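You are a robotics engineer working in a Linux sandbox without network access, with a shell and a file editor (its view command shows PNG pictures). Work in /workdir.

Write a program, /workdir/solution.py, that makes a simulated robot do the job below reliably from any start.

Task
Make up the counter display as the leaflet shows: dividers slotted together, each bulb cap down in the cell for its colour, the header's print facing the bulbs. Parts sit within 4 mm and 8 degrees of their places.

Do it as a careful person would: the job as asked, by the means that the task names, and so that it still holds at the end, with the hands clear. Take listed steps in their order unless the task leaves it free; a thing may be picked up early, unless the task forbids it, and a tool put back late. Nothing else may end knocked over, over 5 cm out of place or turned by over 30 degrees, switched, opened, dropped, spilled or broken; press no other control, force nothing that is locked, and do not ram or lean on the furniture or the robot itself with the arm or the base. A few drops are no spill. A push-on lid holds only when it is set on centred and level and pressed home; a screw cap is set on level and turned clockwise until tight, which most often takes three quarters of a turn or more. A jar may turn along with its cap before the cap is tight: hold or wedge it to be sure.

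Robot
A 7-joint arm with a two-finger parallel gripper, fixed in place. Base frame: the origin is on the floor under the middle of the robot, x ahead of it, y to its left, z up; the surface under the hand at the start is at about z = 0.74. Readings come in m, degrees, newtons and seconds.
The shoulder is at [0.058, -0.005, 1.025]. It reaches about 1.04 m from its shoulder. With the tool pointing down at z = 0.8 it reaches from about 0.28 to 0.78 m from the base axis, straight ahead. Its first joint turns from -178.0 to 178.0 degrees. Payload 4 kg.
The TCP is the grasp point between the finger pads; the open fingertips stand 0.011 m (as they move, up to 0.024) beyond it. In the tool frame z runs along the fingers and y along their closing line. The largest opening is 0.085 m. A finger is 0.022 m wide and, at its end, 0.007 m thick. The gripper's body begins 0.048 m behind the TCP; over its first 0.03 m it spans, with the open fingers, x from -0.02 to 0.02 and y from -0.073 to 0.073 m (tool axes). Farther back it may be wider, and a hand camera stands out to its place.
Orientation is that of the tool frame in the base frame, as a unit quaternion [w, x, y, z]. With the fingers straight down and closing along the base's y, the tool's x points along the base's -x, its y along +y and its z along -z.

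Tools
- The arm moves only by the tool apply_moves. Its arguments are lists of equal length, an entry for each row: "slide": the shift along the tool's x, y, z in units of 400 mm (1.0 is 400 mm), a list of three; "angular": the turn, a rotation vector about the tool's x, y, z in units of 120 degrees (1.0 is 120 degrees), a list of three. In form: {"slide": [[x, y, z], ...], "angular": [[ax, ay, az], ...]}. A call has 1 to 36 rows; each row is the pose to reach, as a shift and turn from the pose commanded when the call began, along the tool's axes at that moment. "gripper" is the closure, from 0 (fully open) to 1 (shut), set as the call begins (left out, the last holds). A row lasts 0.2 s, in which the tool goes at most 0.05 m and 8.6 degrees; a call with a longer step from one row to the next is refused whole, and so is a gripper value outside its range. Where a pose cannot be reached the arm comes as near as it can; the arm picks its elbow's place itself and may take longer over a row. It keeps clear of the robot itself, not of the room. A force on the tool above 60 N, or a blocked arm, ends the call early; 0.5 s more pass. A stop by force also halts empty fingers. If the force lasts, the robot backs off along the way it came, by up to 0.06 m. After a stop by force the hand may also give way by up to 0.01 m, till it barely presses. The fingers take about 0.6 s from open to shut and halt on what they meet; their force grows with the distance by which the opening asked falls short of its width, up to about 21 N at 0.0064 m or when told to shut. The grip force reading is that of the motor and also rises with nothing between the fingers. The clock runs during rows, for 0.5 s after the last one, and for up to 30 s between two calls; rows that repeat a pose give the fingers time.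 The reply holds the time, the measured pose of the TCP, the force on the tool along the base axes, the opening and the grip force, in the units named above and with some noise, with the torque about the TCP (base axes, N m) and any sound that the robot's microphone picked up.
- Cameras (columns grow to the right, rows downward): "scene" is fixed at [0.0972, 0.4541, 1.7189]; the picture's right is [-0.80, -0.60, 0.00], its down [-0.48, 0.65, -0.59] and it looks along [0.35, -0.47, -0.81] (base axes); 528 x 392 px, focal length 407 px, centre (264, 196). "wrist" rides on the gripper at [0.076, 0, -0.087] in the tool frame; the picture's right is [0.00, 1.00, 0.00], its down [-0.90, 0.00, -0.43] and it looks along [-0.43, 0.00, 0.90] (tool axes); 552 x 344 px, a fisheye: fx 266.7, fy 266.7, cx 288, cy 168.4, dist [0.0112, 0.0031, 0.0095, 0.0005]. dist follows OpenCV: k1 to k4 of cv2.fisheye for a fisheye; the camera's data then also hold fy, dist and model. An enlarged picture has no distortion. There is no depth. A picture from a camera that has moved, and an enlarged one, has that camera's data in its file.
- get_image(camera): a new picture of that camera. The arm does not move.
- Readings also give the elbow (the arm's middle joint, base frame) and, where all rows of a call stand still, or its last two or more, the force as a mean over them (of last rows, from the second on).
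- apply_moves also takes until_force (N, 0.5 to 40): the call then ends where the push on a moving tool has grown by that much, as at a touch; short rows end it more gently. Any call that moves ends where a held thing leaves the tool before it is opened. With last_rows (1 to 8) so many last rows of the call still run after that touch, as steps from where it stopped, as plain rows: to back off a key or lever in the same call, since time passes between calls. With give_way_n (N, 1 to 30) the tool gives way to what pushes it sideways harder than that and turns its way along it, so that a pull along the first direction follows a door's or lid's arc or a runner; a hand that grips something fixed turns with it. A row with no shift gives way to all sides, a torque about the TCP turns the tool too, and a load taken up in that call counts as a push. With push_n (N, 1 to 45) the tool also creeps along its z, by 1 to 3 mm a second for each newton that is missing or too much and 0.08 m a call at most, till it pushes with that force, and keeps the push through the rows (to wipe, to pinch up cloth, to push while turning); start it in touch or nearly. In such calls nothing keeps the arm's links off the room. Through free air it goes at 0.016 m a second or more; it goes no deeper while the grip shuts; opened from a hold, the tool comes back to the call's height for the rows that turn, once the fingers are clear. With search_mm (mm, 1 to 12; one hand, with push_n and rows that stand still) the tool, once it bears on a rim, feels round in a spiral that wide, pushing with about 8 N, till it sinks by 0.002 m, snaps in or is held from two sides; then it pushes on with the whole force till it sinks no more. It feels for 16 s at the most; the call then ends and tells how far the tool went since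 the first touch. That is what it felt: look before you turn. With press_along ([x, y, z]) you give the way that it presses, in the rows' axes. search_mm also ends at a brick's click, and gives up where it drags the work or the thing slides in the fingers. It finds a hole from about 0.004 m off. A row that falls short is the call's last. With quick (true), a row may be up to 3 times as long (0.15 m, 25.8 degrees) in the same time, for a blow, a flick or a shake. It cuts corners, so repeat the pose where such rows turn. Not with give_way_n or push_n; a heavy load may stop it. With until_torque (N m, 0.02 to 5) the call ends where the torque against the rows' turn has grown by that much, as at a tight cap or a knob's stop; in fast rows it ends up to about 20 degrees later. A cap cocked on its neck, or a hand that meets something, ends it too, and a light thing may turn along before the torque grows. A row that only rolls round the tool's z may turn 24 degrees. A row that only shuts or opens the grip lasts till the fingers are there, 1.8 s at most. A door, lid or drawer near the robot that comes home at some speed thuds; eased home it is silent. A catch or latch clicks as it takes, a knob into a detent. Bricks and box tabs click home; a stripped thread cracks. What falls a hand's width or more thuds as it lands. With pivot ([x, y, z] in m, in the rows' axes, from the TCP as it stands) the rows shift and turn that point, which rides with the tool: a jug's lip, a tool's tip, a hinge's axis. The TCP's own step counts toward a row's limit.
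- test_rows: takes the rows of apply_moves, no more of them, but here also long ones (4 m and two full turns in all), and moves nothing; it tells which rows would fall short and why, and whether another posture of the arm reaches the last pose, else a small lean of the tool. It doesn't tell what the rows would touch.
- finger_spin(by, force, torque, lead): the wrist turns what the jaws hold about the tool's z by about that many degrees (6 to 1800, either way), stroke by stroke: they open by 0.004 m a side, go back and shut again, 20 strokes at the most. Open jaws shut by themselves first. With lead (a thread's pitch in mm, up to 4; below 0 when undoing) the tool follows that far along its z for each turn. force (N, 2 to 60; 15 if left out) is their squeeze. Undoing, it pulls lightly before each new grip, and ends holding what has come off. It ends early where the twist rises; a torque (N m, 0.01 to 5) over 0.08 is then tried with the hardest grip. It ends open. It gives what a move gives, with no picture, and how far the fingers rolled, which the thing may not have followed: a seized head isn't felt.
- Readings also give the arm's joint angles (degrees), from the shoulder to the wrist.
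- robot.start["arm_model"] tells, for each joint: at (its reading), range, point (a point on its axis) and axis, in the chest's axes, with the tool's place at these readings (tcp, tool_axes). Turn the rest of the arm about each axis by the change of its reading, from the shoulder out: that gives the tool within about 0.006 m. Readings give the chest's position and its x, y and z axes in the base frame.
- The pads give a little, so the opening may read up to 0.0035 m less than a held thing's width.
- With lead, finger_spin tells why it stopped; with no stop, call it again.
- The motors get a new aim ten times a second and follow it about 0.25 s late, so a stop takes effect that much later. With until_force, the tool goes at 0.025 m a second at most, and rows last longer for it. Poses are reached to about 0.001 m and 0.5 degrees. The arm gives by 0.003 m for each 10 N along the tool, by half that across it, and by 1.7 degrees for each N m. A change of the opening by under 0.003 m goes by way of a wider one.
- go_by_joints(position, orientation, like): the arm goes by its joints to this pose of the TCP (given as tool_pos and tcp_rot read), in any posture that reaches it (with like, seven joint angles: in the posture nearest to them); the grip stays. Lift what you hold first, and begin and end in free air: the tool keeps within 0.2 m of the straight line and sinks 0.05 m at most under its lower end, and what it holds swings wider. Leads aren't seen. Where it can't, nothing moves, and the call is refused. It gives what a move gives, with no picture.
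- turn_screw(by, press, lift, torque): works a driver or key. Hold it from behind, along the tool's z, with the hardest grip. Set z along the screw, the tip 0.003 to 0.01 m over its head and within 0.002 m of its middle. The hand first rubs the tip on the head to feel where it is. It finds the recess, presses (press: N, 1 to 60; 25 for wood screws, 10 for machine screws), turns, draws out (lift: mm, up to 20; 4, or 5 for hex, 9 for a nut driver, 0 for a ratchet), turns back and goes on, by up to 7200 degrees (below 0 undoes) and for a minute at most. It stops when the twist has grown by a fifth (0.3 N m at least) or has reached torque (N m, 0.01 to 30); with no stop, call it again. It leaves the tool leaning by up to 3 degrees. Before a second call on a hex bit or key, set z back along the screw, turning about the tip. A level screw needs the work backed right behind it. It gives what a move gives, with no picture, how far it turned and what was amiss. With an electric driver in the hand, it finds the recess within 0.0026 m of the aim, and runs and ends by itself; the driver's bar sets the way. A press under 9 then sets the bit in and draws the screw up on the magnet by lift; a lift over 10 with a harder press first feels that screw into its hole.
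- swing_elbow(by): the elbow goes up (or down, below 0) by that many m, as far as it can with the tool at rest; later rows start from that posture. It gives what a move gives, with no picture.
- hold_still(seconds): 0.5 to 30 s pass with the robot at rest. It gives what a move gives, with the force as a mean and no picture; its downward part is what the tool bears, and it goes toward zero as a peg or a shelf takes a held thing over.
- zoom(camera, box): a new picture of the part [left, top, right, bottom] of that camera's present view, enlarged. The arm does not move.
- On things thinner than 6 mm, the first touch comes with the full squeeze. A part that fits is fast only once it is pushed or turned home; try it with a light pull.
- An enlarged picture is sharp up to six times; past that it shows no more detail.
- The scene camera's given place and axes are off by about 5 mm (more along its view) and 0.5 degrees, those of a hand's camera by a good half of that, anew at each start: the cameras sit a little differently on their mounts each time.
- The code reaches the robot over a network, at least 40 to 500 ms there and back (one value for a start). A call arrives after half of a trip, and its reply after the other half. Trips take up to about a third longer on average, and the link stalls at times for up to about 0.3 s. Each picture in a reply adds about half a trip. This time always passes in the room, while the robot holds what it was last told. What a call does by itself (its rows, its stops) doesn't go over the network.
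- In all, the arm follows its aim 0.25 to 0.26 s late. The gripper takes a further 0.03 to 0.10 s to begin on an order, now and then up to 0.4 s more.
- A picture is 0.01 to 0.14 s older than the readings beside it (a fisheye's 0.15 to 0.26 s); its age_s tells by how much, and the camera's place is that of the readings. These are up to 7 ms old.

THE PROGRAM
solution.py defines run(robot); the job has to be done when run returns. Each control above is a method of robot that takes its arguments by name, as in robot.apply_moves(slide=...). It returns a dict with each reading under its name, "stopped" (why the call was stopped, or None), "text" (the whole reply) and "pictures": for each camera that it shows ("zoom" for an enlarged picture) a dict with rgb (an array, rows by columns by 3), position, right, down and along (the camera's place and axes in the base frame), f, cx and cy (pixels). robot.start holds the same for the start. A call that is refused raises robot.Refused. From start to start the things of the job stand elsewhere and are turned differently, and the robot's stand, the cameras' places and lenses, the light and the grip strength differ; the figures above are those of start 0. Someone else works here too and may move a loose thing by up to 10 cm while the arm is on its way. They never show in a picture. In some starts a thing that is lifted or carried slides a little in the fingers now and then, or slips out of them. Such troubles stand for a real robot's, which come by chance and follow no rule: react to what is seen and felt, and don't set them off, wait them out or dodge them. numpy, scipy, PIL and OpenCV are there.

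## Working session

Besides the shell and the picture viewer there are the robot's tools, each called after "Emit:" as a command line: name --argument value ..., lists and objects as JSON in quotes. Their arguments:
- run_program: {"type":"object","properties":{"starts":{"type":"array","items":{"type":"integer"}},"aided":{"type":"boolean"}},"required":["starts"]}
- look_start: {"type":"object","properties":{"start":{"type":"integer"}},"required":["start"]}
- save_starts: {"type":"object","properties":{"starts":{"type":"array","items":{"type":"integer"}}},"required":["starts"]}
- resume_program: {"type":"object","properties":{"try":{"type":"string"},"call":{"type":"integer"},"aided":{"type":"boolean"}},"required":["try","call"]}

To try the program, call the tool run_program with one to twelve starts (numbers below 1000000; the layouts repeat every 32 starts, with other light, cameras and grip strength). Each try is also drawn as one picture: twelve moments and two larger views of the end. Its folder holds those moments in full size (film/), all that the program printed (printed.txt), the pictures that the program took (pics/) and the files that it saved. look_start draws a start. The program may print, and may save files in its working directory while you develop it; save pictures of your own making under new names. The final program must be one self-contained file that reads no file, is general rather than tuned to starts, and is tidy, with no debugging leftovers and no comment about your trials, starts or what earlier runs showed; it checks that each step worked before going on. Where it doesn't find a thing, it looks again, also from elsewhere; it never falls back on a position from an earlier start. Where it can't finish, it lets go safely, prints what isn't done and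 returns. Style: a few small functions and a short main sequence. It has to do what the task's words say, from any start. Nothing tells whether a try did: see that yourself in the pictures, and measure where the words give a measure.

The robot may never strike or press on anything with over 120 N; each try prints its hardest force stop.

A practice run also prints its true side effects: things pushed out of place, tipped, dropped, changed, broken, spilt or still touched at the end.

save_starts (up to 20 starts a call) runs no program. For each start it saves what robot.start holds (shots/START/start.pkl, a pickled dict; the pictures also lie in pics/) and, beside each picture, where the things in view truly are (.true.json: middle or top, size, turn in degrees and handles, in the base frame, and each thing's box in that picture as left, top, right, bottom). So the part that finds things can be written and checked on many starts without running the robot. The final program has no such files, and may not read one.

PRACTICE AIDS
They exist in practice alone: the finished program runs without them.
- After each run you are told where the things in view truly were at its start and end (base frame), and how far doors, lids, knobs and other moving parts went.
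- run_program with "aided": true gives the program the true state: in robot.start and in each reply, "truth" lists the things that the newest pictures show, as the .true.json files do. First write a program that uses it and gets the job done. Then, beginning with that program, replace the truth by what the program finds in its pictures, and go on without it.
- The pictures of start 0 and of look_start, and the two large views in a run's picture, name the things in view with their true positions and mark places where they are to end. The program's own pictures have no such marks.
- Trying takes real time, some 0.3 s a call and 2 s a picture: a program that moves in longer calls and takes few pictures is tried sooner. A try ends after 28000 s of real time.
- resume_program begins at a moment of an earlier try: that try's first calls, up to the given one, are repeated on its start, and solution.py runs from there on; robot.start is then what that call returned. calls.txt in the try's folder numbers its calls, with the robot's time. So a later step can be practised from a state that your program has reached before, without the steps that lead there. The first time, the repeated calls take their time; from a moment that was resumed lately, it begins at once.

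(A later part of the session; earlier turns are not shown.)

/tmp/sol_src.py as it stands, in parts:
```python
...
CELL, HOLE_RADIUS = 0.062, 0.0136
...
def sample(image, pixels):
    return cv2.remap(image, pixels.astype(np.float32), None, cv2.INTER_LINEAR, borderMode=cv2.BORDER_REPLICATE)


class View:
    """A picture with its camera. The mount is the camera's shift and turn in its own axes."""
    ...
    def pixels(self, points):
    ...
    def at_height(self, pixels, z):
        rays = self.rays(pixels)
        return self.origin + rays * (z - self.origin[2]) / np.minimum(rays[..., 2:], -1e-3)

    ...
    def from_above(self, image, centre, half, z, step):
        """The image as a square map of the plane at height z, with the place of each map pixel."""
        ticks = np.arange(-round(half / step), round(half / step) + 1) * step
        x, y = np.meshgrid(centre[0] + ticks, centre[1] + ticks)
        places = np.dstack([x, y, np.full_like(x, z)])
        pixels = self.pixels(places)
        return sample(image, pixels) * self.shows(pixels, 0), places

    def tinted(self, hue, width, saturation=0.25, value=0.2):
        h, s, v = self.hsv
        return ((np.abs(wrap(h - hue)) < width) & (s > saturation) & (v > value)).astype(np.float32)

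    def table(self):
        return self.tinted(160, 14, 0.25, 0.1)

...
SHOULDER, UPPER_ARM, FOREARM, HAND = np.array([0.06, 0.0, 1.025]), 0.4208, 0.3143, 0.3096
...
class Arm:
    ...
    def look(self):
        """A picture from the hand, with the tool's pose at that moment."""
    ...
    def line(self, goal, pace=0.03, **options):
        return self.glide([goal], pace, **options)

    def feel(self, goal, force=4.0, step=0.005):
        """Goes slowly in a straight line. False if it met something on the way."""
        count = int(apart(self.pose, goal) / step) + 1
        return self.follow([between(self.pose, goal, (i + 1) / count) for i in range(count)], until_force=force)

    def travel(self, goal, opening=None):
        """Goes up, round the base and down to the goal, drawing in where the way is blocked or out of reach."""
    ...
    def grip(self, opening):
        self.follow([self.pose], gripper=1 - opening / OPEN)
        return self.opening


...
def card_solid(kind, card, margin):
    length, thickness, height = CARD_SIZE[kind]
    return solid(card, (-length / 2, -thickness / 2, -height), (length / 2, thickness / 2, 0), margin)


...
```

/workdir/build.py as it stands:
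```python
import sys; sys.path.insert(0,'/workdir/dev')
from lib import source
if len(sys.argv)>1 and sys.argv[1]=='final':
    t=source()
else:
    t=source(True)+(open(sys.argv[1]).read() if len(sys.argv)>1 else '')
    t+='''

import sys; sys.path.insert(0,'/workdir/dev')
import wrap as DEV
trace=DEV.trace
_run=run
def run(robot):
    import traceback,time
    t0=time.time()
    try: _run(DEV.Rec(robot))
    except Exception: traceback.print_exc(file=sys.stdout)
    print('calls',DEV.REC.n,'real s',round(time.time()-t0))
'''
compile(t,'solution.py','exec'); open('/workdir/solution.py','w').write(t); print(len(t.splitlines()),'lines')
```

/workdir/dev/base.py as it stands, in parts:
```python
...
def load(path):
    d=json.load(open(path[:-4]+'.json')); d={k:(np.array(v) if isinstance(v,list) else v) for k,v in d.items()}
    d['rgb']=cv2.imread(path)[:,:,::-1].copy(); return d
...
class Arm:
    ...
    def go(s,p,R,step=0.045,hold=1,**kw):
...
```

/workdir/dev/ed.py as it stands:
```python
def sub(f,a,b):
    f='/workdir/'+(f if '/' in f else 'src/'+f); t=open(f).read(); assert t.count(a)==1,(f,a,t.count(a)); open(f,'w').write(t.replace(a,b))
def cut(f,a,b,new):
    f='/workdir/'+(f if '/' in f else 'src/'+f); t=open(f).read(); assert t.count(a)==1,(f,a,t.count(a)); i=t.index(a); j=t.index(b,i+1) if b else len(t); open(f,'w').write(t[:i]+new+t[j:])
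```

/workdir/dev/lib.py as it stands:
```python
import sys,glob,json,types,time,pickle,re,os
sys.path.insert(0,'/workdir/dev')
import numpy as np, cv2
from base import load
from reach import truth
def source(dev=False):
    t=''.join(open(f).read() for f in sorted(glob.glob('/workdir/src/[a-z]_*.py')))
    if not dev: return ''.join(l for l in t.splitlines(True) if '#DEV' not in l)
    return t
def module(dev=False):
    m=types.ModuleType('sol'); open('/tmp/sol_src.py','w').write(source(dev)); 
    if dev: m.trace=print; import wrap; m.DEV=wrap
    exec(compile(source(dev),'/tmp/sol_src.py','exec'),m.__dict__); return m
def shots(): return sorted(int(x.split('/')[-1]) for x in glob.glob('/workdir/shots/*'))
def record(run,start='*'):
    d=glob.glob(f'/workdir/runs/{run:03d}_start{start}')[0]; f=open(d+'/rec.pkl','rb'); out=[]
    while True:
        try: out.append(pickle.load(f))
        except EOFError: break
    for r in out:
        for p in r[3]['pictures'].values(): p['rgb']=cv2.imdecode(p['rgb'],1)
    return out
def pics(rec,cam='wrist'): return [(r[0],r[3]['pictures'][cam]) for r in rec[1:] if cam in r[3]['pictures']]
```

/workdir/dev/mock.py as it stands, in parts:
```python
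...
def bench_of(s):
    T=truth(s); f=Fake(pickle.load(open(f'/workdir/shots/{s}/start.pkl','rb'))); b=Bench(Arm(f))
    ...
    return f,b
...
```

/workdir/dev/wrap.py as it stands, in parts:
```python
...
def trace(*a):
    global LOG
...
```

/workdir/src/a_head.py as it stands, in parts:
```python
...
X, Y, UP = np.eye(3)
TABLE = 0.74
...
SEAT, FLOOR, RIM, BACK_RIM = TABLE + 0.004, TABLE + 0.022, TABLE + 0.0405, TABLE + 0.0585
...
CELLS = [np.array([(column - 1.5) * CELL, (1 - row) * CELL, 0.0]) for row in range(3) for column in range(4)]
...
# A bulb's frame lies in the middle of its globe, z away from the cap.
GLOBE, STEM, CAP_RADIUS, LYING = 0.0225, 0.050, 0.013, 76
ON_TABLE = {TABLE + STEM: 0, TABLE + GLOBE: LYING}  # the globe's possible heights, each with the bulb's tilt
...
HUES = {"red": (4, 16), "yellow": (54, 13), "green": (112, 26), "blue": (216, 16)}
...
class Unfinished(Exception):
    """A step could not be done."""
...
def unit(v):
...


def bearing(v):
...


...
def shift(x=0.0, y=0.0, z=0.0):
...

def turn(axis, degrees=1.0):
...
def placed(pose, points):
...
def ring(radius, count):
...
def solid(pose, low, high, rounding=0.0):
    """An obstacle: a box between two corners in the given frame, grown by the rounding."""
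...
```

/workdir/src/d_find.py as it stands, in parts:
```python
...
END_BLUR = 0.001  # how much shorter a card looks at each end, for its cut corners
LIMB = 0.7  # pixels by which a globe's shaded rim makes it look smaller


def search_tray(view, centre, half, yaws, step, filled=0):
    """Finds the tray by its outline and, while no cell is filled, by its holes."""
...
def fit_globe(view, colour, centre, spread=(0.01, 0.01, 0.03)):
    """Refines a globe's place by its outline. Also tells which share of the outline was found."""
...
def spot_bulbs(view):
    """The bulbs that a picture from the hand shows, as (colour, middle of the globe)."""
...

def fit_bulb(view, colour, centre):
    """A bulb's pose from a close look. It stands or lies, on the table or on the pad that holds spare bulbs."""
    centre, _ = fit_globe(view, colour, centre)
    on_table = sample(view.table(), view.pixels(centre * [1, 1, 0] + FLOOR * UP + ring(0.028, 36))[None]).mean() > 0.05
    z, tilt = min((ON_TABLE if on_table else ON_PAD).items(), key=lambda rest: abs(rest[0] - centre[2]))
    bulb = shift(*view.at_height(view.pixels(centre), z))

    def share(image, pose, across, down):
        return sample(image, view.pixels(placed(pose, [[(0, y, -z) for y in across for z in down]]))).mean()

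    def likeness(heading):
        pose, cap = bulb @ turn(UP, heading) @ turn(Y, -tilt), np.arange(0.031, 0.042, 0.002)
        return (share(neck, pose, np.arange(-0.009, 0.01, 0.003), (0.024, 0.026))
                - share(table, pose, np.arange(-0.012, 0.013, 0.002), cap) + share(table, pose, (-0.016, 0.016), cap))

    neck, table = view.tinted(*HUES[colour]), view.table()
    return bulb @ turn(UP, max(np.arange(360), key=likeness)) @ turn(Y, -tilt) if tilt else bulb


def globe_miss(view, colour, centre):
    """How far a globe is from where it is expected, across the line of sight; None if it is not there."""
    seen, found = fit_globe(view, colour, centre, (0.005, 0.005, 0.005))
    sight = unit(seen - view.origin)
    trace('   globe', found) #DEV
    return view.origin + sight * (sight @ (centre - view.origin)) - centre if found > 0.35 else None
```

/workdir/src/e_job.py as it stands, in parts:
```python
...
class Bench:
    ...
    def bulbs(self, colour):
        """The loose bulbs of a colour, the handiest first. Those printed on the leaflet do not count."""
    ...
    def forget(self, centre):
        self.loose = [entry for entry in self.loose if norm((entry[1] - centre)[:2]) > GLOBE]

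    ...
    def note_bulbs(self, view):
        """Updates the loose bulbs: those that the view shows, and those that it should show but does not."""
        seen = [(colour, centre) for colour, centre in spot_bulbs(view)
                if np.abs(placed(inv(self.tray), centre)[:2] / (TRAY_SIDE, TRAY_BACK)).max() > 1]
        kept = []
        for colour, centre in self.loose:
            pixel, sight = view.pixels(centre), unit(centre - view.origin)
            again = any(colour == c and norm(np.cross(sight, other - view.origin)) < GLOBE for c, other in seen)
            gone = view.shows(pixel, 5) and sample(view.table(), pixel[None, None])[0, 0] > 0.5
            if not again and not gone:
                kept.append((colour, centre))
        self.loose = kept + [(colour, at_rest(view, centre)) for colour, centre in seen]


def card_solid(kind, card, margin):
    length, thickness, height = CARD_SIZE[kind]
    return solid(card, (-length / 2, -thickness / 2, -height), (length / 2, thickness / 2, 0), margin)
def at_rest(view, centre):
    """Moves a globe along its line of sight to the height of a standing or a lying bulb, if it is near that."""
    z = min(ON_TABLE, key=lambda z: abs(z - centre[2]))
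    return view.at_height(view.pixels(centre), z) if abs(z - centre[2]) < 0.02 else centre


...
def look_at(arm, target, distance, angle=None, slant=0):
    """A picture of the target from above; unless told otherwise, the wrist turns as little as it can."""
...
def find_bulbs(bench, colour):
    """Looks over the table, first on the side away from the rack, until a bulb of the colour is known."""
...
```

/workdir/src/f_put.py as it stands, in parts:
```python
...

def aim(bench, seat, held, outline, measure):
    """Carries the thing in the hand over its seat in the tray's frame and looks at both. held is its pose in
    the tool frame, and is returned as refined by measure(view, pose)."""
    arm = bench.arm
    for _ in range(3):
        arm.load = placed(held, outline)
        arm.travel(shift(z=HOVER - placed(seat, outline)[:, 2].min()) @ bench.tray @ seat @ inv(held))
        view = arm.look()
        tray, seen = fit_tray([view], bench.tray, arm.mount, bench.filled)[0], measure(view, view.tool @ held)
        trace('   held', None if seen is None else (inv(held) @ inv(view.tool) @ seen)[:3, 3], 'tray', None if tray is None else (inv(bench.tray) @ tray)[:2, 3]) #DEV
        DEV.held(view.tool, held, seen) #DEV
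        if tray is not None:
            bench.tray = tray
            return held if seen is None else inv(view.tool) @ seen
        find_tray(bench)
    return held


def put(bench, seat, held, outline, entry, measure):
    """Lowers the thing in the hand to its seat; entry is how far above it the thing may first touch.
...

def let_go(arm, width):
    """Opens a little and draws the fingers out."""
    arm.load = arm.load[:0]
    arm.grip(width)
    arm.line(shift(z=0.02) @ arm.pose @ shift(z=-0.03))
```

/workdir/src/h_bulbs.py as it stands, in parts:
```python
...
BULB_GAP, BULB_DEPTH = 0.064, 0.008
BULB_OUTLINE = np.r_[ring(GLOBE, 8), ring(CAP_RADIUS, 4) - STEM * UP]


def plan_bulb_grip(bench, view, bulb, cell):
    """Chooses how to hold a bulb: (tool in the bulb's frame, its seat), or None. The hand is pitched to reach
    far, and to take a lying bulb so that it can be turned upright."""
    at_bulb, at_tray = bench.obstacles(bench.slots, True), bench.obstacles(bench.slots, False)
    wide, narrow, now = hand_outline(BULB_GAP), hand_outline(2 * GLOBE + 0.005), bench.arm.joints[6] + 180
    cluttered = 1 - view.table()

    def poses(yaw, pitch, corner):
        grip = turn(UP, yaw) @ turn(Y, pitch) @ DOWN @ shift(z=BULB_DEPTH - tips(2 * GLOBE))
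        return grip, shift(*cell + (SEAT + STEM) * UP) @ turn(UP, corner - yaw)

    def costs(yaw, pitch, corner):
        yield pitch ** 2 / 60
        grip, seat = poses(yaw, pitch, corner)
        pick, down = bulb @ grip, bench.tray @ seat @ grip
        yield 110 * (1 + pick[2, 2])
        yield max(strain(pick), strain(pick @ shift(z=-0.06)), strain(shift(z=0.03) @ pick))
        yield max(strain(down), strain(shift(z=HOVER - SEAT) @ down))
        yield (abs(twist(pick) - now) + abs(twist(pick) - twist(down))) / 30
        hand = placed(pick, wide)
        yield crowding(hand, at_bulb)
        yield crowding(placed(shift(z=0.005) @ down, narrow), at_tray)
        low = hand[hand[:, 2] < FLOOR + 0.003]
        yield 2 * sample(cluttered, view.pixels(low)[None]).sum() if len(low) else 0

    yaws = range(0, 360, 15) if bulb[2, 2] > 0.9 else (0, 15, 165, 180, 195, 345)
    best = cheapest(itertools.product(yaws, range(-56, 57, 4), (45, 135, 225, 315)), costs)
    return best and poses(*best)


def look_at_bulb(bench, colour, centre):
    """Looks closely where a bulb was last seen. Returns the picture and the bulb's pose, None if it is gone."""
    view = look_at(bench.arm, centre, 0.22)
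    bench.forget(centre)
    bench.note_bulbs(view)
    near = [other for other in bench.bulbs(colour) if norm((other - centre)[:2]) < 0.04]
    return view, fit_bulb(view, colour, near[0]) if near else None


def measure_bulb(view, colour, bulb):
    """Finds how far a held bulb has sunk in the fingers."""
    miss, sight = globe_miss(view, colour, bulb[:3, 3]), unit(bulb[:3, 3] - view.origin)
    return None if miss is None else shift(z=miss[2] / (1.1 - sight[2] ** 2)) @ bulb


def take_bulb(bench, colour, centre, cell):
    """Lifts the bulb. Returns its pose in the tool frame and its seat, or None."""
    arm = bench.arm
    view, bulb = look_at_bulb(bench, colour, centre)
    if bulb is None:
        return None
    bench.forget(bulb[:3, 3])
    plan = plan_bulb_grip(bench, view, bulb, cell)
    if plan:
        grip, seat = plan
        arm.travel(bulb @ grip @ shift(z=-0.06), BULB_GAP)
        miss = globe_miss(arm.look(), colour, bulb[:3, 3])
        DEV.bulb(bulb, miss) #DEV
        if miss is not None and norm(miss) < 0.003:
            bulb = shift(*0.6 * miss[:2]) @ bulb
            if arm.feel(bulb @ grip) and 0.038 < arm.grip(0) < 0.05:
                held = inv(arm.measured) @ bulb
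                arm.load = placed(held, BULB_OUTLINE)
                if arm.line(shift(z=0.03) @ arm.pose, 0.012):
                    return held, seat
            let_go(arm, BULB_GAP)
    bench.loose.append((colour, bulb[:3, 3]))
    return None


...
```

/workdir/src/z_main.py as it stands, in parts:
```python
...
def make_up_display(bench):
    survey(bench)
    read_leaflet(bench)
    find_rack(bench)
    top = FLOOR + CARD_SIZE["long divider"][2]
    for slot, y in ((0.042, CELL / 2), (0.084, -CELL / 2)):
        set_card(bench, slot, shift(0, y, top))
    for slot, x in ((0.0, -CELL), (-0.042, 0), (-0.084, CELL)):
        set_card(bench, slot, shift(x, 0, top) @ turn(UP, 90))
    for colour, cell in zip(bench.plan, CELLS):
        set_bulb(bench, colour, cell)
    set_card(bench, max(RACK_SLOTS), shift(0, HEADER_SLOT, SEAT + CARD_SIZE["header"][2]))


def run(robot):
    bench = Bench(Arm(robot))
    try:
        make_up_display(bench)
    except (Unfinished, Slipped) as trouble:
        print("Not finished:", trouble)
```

```bash
cd /workdir && cat > /tmp/e.py <<'E'
import sys; sys.path.insert(0,'/workdir/dev')
from ed import *
cut('a_head.py','GLOBE, STEM, CAP_RADIUS, LYING','HUES =','''GLOBE, STEM, CAP_RADIUS = 0.0225, 0.050, 0.013
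LYING, LEANING = 76, 50  # its tilt flat on the table, and the tilt taken for one that rests on something else
''')
sub('d_find.py','''LIMB = 0.7  # pixels by which a globe's shaded rim makes it look smaller
''','''LIMB = 0.7  # pixels by which a globe's shaded rim makes it look smaller
NECK, CAP, BESIDE_CAP = (np.array([(0, y, -z) for y in across for z in down]) / 1000 for across, down in (
    (range(-9, 10, 3), (24, 26)), (range(-12, 13, 2), range(31, 44, 2)), ((-16, 16), range(25, 50, 2))))
''')
cut('d_find.py','def fit_bulb(','def globe_miss','''def find_cap(view, colour, centre, tilt):
    """The pose that fits best for a bulb with this tilt, and how well its neck, its cap and the table
    beside the cap show past the globe."""
    poses = np.array([shift(*centre) @ turn(UP, heading) @ turn(Y, -tilt) for heading in range(360)])
    shares = []
    for image, part in ((view.tinted(*HUES[colour]), NECK), (1 - view.table(), CAP), (view.table(), BESIDE_CAP)):
        points = np.array([placed(pose, part) for pose in poses])
        shown = norm(np.cross(unit(points - view.origin), centre - view.origin), axis=-1) > GLOBE + 0.001
        shares.append((sample(image, view.pixels(points)) * shown).sum(1) / np.maximum(shown.sum(1), 10))
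    best = np.sum(shares, 0).argmax()
    return poses[best], np.array(shares)[:, best]


def fit_bulb(view, colour, centre):
    """A bulb's pose and tilt from a close look. It lies, leans, or stands on the table or in the stock's pad."""
    centre, _ = fit_globe(view, colour, centre)
    pixel = view.pixels(centre)
    if centre[2] < TABLE + GLOBE + 0.008:
        return find_cap(view, colour, view.at_height(pixel, TABLE + GLOBE), LYING)[0], LYING
    on_table = sample(view.table(), view.pixels(centre * [1, 1, 0] + FLOOR * UP + ring(0.028, 36))[None]).mean() > 0.05
    for tilt in (LYING, LEANING):
        pose, (neck, cap, beside) = find_cap(view, colour, centre, tilt)
        trace('   cap', tilt, round(centre[2], 4), on_table, neck.round(2), cap.round(2), beside.round(2)) #DEV
        if neck > 0.5 or (on_table and cap + beside > 1.8):
            return shift(z=0.003) @ pose, LEANING
    feet = [TABLE] if on_table else [SEAT, FLOOR]
    return shift(*view.at_height(pixel, STEM + min(feet, key=lambda z: abs(z + STEM - centre[2])))), 0


''')
sub('e_job.py','''    z = min(ON_TABLE, key=lambda z: abs(z - centre[2]))
''','''    z = min(TABLE + STEM, TABLE + GLOBE, key=lambda z: abs(z - centre[2]))
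''')
sub('e_job.py','''        self.loose = [entry for entry in self.loose if norm((entry[1] - centre)[:2]) > GLOBE]''','''        self.loose = [entry for entry in self.loose if norm((entry[1] - centre)[:2]) > 1.2 * GLOBE]''')
cut('e_job.py','        seen = [(colour, centre) for colour, centre in spot_bulbs','        for colour, centre in self.loose:','''        seen, kept = spot_bulbs(view), []
''')
sub('e_job.py','''for colour, centre in seen]

''','''for colour, centre in seen]
        for cell in CELLS[:self.filled]:
            self.forget(placed(self.tray, cell))

''')
sub('f_put.py','''def let_go(arm, width):''','''def put_aside(arm):
    """Lowers the thing in the hand onto a free part of the table that is easy to reach, and lets go."""
    carried, step = shift(*-arm.pose[:3, 3]) @ arm.pose, 0.005
    azimuth = bearing(arm.pose[:3, 3] - SHOULDER)
    target = SHOULDER + placed(turn(UP, azimuth), (EASY_REACH, 0, TABLE - SHOULDER[2]))
    view = look_at(arm, target, 0.4)
    bare, places = view.from_above(view.table(), target, 0.3, TABLE, step)
    room = step * cv2.distanceTransform(np.pad(bare > 0.5, 1).astype(np.uint8), cv2.DIST_L2, 5)[1:-1, 1:-1]
    merit = np.minimum(room, 0.1) - 0.4 * np.abs(norm((places - SHOULDER)[..., :2], axis=-1) - EASY_REACH)
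    spot = places.reshape(-1, 3)[merit.argmax()]
    pose = turn(UP, bearing(spot - SHOULDER) - azimuth) @ carried
    trace('NOTE put aside at', spot, room.ravel()[merit.argmax()]) #DEV
    arm.travel(shift(*spot + (0.07 - placed(pose, arm.load)[:, 2].min()) * UP) @ pose)
    arm.feel(shift(*spot + 0.025 * UP) @ pose, 6.0)
    let_go(arm, arm.opening + 0.015)


def let_go(arm, width):''')
sub('f_put.py','''def aim(bench''','''EASY_REACH = 0.5


def aim(bench''')
cut('h_bulbs.py','def plan_bulb_grip','    at_bulb, at_tray','''def plan_bulb_grip(bench, view, bulb, cell, yaws):
    """Chooses how to hold a bulb: (tool in the bulb's frame, its seat), or None. The hand is pitched to reach
    far, and to take a lying bulb so that it can be turned upright."""
''')
sub('h_bulbs.py','''    yaws = range(0, 360, 15) if bulb[2, 2] > 0.9 else (0, 15, 165, 180, 195, 345)
''','')
sub('h_bulbs.py','''BULB_OUTLINE =''','''ANY_YAW, ACROSS = range(0, 360, 15), (0, 15, 165, 180, 195, 345)
BULB_OUTLINE =''')
cut('h_bulbs.py','def look_at_bulb','def measure_bulb','')
cut('h_bulbs.py','def take_bulb',None,'''def lift_bulb(arm, colour, bulb, grip, doubt):
    """Grips and lifts a bulb that must be within doubt of its pose. Returns its pose in the tool frame, or None."""
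    arm.travel(bulb @ grip @ shift(z=-0.06), BULB_GAP)
    miss = globe_miss(arm.look(), colour, bulb[:3, 3])
    DEV.bulb(bulb, miss) #DEV
    if miss is None or norm(miss) > doubt:
        return None
    bulb = shift(*0.6 * miss[:2]) @ bulb
    if arm.feel(bulb @ grip) and 0.038 < arm.grip(0) < 0.05:
        held = inv(arm.measured) @ bulb
        arm.load = placed(held, BULB_OUTLINE)
        if arm.line(shift(z=0.03) @ arm.pose, 0.012):
            return held
    let_go(arm, BULB_GAP)
    return None


def seat_bulb(bench, colour, seat, held):
    """Puts the bulb in the hand into its cell. True if it stays there once it is let go."""
    arm = bench.arm
    if not put(bench, seat, held, BULB_OUTLINE, FLOOR - SEAT, lambda view, bulb: measure_bulb(view, colour, bulb)):
        put_aside(arm)
        return False
    centre = placed(arm.measured, held[:3, 3]) * [1, 1, 0] + (SEAT + STEM) * UP
    let_go(arm, 2 * GLOBE + 0.005)
    miss = globe_miss(arm.look(), colour, centre)
    trace('   seated miss', None if miss is None else (miss * 1000).round(1)) #DEV
    return miss is not None and norm(miss) < 0.0035


def bring_bulb(bench, colour, centre, cell):
    """One try at bringing the bulb last seen at the centre to the cell. A bulb that cannot be turned upright
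    from where it rests is first laid somewhere better. False if the hand has not touched it."""
    view = look_at(bench.arm, centre, 0.22)
    bench.forget(centre)
    bench.note_bulbs(view)
    near = [other for other in bench.bulbs(colour) if norm((other - centre)[:2]) < 0.04]
    if not near:
        return False
    bulb, tilt = fit_bulb(view, colour, near[0])
    bench.forget(bulb[:3, 3])
    direct = tilt != LEANING and plan_bulb_grip(bench, view, bulb, cell, ACROSS if tilt else ANY_YAW)
    if not direct:
        bulb = shift(*bulb[:3, 3]) @ turn(UP, bearing(bulb[:3, 0]))
    plan = direct or plan_bulb_grip(bench, view, bulb, cell, ACROSS)
    held = plan and lift_bulb(bench.arm, colour, bulb, plan[0], 0.003 if direct else 0.008)
    if held is None:
        bench.loose.append((colour, bulb[:3, 3]))
        return False
    if not direct:
        put_aside(bench.arm)
    elif seat_bulb(bench, colour, plan[1], held):
        bench.seated.append(solid(plan[1], (0, 0, -STEM), (0, 0, 0), GLOBE))
        bench.filled += 1
    return True


def set_bulb(bench, colour):
    """Fills the next cell with a bulb of the colour."""
    arm, index = bench.arm, bench.filled
    for attempt in range(10):
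        known = find_bulbs(bench, colour)
        try:
            handled = bring_bulb(bench, colour, known[attempt // 2 % len(known)], CELLS[index])
        except Slipped:
            trace('NOTE bulb slipped') #DEV
            handled = True
            let_go(arm, BULB_GAP)
        if bench.filled > index:
            return
        if handled:
            bench.note_bulbs(look_at(arm, arm.pose[:3, 3] * [1, 1, 0] + (TABLE + GLOBE) * UP, 0.3))
    raise Unfinished(f"a {colour} bulb could not be put into its cell")
''')
sub('z_main.py','''    for colour, cell in zip(bench.plan, CELLS):
        set_bulb(bench, colour, cell)''','''    for colour in bench.plan:
        set_bulb(bench, colour)''')
E
python /tmp/e.py; cat > /tmp/t3.py <<'E'
import sys; sys.path.insert(0,'/workdir/dev')
from lib import *
S=module(True); globals().update({k:v for k,v in vars(S).items() if not k.startswith('__') and k!='truth'}); L=[]; S.trace=lambda *a:L.append(a)
D=pickle.load(open('/tmp/bulbs.pkl','rb')); top=[]; t0=time.time()
for run,s,n,col,c,p,m,T in D:
    L.clear(); v=View(p,m); b,t=fit_bulb(v,col,c)
    if t or (T and abs(T[0]+0.014-b[2,3])>0.002): print(run,s,n,col,T,t,(b[:3,3]-b[:3,2]*.014).round(4),round(bearing(b[:3,0])),L)
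    else: top+=[(l[4],l[5]+l[6] if l[3] else 0) for l in L]
print(np.sort(np.array(top),0)[-5:],(time.time()-t0)/len(D))
E
python /tmp/t3.py
```

```text
15 7 233 blue (0.759, 76) 76 [ 0.2579 -0.2826  0.7591] -74 []
15 7 240 blue (0.759, 76) 76 [ 0.2574 -0.2829  0.7591] -74 []
15 7 247 blue (0.759, 76) 76 [ 0.2571 -0.2827  0.7591] -73 []
15 7 254 blue (0.759, 76) 76 [ 0.257  -0.2829  0.7591] -72 []
15 7 261 blue (0.759, 76) 76 [ 0.2563 -0.283   0.7591] -73 []
19 1 214 yellow (0.759, 76) 76 [ 0.3575 -0.5924  0.7591] 135 []
19 1 216 yellow (0.759, 76) 76 [ 0.3573 -0.5924  0.7591] 136 []
19 1 218 yellow (0.759, 76) 76 [ 0.3573 -0.5927  0.7591] 137 []
19 1 220 yellow (0.759, 76) 76 [ 0.3574 -0.5923  0.7591] 135 []
19 1 222 yellow (0.759, 76) 76 [ 0.3573 -0.5929  0.7591] 138 []
19 1 224 yellow (0.759, 76) 76 [ 0.3572 -0.5924  0.7591] 137 []
19 1 226 yellow (0.759, 76) 76 [ 0.3572 -0.5927  0.7591] 138 []
19 1 228 yellow (0.759, 76) 76 [ 0.357  -0.5928  0.7591] 137 []
19 16 179 yellow None 50 [0.5121 0.3781 0.7762] 47 [('   cap', 76, np.float64(0.7822), np.True_, np.float64(0.04), np.float64(0.99), np.float64(0.5)), ('   cap', 50, np.float64(0.7822), np.True_, np.float64(0.0), np.float64(0.89), np.float64(0.99))]
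[[0.1  1.62]
 [0.11 1.63]
 [0.11 1.67]
 [0.12 1.68]
 [0.26 1.7 ]] 0.19470307810994603
```

```bash
cd /workdir && cat > /tmp/e.py <<'E'
import sys; sys.path.insert(0,'/workdir/dev')
from ed import *
sub('h_bulbs.py','''    arm, index = bench.arm, bench.filled
    for attempt in range(10):''','''    arm, index, misses = bench.arm, bench.filled, 0
    for _ in range(10):''')
sub('h_bulbs.py','known[attempt // 2 % len(known)]','known[misses // 2 % len(known)]')
sub('h_bulbs.py','''        if handled:
            bench.note''','''        misses = 0 if handled else misses + 1
        if handled:
            bench.note''')
E
python /tmp/e.py; cat > dev/t_lying.py <<'E'
from mock import *
class V:
    def table(s): return np.ones((344,552),np.float32)
    def pixels(s,p): return np.zeros(p.shape[:-1]+(2,))
R=float(sys.argv[1])
for s in (0,1,2,3,14,24):
    f,b=bench_of(s); b.slots=[0.125]; c0=b.loose[0][1]; b.loose=[]; top=0.788
    base=[card_solid('long divider',shift(0,y,top),0) for y in (.031,-.031)]+[card_solid('short divider',shift(x,0,top)@turn(UP,90),0) for x in (-CELL,0,CELL)]
    c=SHOULDER+unit((c0-SHOULDER)*[1,1,0])*R
    for i in (0,6,11):
        b.seated=base+[solid(shift(*q+(SEAT+STEM)*UP),(0,0,-STEM),(0,0,0),GLOBE) for q in CELLS[:i]]; row=[]
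        for h in range(0,360,45):
            L=[]; S.trace=lambda *a:L.append(a)
            p=plan_bulb_grip(b,V(),shift(c[0],c[1],TABLE+GLOBE)@turn(UP,bearing(c-SHOULDER)+h)@turn(Y,-76),CELLS[i],ACROSS)
            row.append(f"h{h} "+('NONE' if p is None else 'p%d:%d'%(L[-1][1][1],L[-1][2])))
        print(s,i,' | '.join(row))
E
cd dev; (python t_lying.py 0.5 > /tmp/a.txt &  python t_lying.py 0.44 > /tmp/b.txt; wait); cat /tmp/a.txt; echo; cat /tmp/b.txt
```

```text
0 0 h0 p40:56 | h45 p36:54 | h90 p36:53 | h135 p36:54 | h180 p44:58 | h225 p-36:51 | h270 p-36:50 | h315 p-36:51
0 6 h0 p40:57 | h45 p40:55 | h90 p36:54 | h135 p36:54 | h180 p44:58 | h225 p-36:51 | h270 p-36:50 | h315 p-36:52
0 11 h0 p40:57 | h45 p40:55 | h90 p36:54 | h135 p36:55 | h180 p44:58 | h225 p-36:51 | h270 p-36:51 | h315 p-36:52
1 0 h0 p40:56 | h45 p40:54 | h90 p36:53 | h135 p36:54 | h180 p44:57 | h225 p-32:49 | h270 p-32:49 | h315 p-36:50
1 6 h0 p40:56 | h45 p40:54 | h90 p36:53 | h135 p36:54 | h180 p-48:72 | h225 p-36:51 | h270 p-36:50 | h315 p-40:51
1 11 h0 p40:57 | h45 p40:55 | h90 p36:54 | h135 p36:55 | h180 p44:74 | h225 p-36:51 | h270 p-36:51 | h315 p-40:51
2 0 h0 p40:56 | h45 p-40:50 | h90 p-36:50 | h135 p-36:50 | h180 p44:57 | h225 p32:54 | h270 p44:54 | h315 p40:54
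2 6 h0 p40:57 | h45 p-36:51 | h90 p-36:50 | h135 p-36:51 | h180 p-48:72 | h225 p36:55 | h270 p-36:60 | h315 p40:55
2 11 h0 p40:57 | h45 p-36:52 | h90 p-36:51 | h135 p-36:51 | h180 p44:74 | h225 p36:55 | h270 p-36:60 | h315 p40:55
3 0 h0 p40:57 | h45 p-40:52 | h90 p-36:51 | h135 p-36:52 | h180 p44:59 | h225 p36:55 | h270 p36:54 | h315 p40:55
3 6 h0 p40:57 | h45 p-36:52 | h90 p-36:51 | h135 p-36:51 | h180 p44:58 | h225 p36:55 | h270 p36:54 | h315 p40:55
3 11 h0 p40:57 | h45 p-36:51 | h90 p-36:50 | h135 p-36:51 | h180 p44:58 | h225 p36:55 | h270 p36:54 | h315 p40:55
14 0 h0 p40:56 | h45 p-36:52 | h90 p-36:51 | h135 p-36:51 | h180 p44:58 | h225 p36:54 | h270 p44:55 | h315 p44:55
14 6 h0 p40:56 | h45 p-36:51 | h90 p-36:50 | h135 p-36:51 | h180 p44:73 | h225 p36:53 | h270 p-36:59 | h315 p-36:60
14 11 h0 p40:55 | h45 p-36:51 | h90 p-36:50 | h135 p-36:50 | h180 p44:73 | h225 p36:53 | h270 p-36:58 | h315 p-36:59
24 0 h0 p40:54 | h45 p-40:52 | h90 p-36:51 | h135 p-36:52 | h180 p44:55 | h225 p32:51 | h270 p32:50 | h315 p36:52
24 6 h0 p40:54 | h45 p-36:53 | h90 p-36:52 | h135 p-36:52 | h180 p44:57 | h225 p32:52 | h270 p36:52 | h315 p40:52
24 11 h0 p40:55 | h45 p-36:53 | h90 p-36:52 | h135 p-36:53 | h180 p44:72 | h225 p36:53 | h270 p36:52 | h315 p40:53

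0 0 h0 p-48:60 | h45 p36:55 | h90 p36:53 | h135 p36:54 | h180 p36:56 | h225 p-36:51 | h270 p-36:51 | h315 p-44:54
0 6 h0 p-48:58 | h45 p36:56 | h90 p36:54 | h135 p36:55 | h180 p36:56 | h225 p-36:52 | h270 p-36:51 | h315 p-44:54
0 11 h0 p-48:58 | h45 p40:56 | h90 p36:54 | h135 p36:55 | h180 p36:56 | h225 p-36:52 | h270 p-36:51 | h315 p-44:54
1 0 h0 p48:60 | h45 p32:55 | h90 p36:53 | h135 p36:54 | h180 p36:55 | h225 p-32:49 | h270 p-32:49 | h315 p-44:53
1 6 h0 p-48:58 | h45 p36:55 | h90 p36:54 | h135 p36:54 | h180 p36:56 | h225 p-36:51 | h270 p-36:50 | h315 p-44:54
1 11 h0 p-48:93 | h45 p36:56 | h90 p36:54 | h135 p36:55 | h180 p36:56 | h225 p-36:51 | h270 p-36:51 | h315 p-44:54
2 0 h0 p-48:57 | h45 p-44:52 | h90 p-36:50 | h135 p-36:50 | h180 p36:56 | h225 p32:54 | h270 p44:55 | h315 p40:55
2 6 h0 p-48:58 | h45 p-44:54 | h90 p-36:50 | h135 p-36:51 | h180 p36:56 | h225 p36:55 | h270 p-36:60 | h315 p40:56
2 11 h0 p-48:93 | h45 p-44:54 | h90 p-36:51 | h135 p-36:52 | h180 p36:57 | h225 p36:55 | h270 p-36:61 | h315 p40:56
3 0 h0 p-48:58 | h45 p-44:54 | h90 p-36:51 | h135 p-36:52 | h180 p36:57 | h225 p36:55 | h270 p36:55 | h315 p40:56
3 6 h0 p-48:59 | h45 p-44:55 | h90 p-36:51 | h135 p-36:52 | h180 p36:57 | h225 p36:55 | h270 p36:55 | h315 p40:56
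3 11 h0 p-48:59 | h45 p-44:55 | h90 p-36:51 | h135 p-36:51 | h180 p36:56 | h225 p36:55 | h270 p36:54 | h315 p36:56
14 0 h0 p-48:58 | h45 p-44:54 | h90 p-36:51 | h135 p-36:52 | h180 p36:56 | h225 p36:54 | h270 p44:55 | h315 p40:55
14 6 h0 p-48:93 | h45 p36:55 | h90 p-36:51 | h135 p-36:51 | h180 p36:55 | h225 p36:54 | h270 p-36:59 | h315 p36:55
14 11 h0 p-48:93 | h45 p36:55 | h90 p-36:50 | h135 p-36:51 | h180 p36:55 | h225 p36:53 | h270 p-36:59 | h315 p36:54
24 0 h0 p48:58 | h45 p32:53 | h90 p-36:52 | h135 p-36:52 | h180 p36:53 | h225 p32:51 | h270 p36:51 | h315 p36:52
24 6 h0 p-48:61 | h45 p36:54 | h90 p-36:52 | h135 p-36:53 | h180 p36:54 | h225 p36:53 | h270 p36:52 | h315 p40:53
24 11 h0 p-48:60 | h45 p36:54 | h90 p-36:53 | h135 p-36:53 | h180 p36:54 | h225 p36:53 | h270 p36:52 | h315 p40:54
```

```bash
cd /workdir && cat > /tmp/e.py <<'E'
import sys; sys.path.insert(0,'/workdir/dev')
from ed import *
sub('f_put.py','EASY_REACH = 0.5','EASY_REACH = 0.48')
sub('z_main.py','''        print("Not finished:", trouble)''','''        print("Not finished:", trouble)
        if len(bench.arm.load):
            put_aside(bench.arm)''')
E
python /tmp/e.py; python build.py
```

```text
1157 lines
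```

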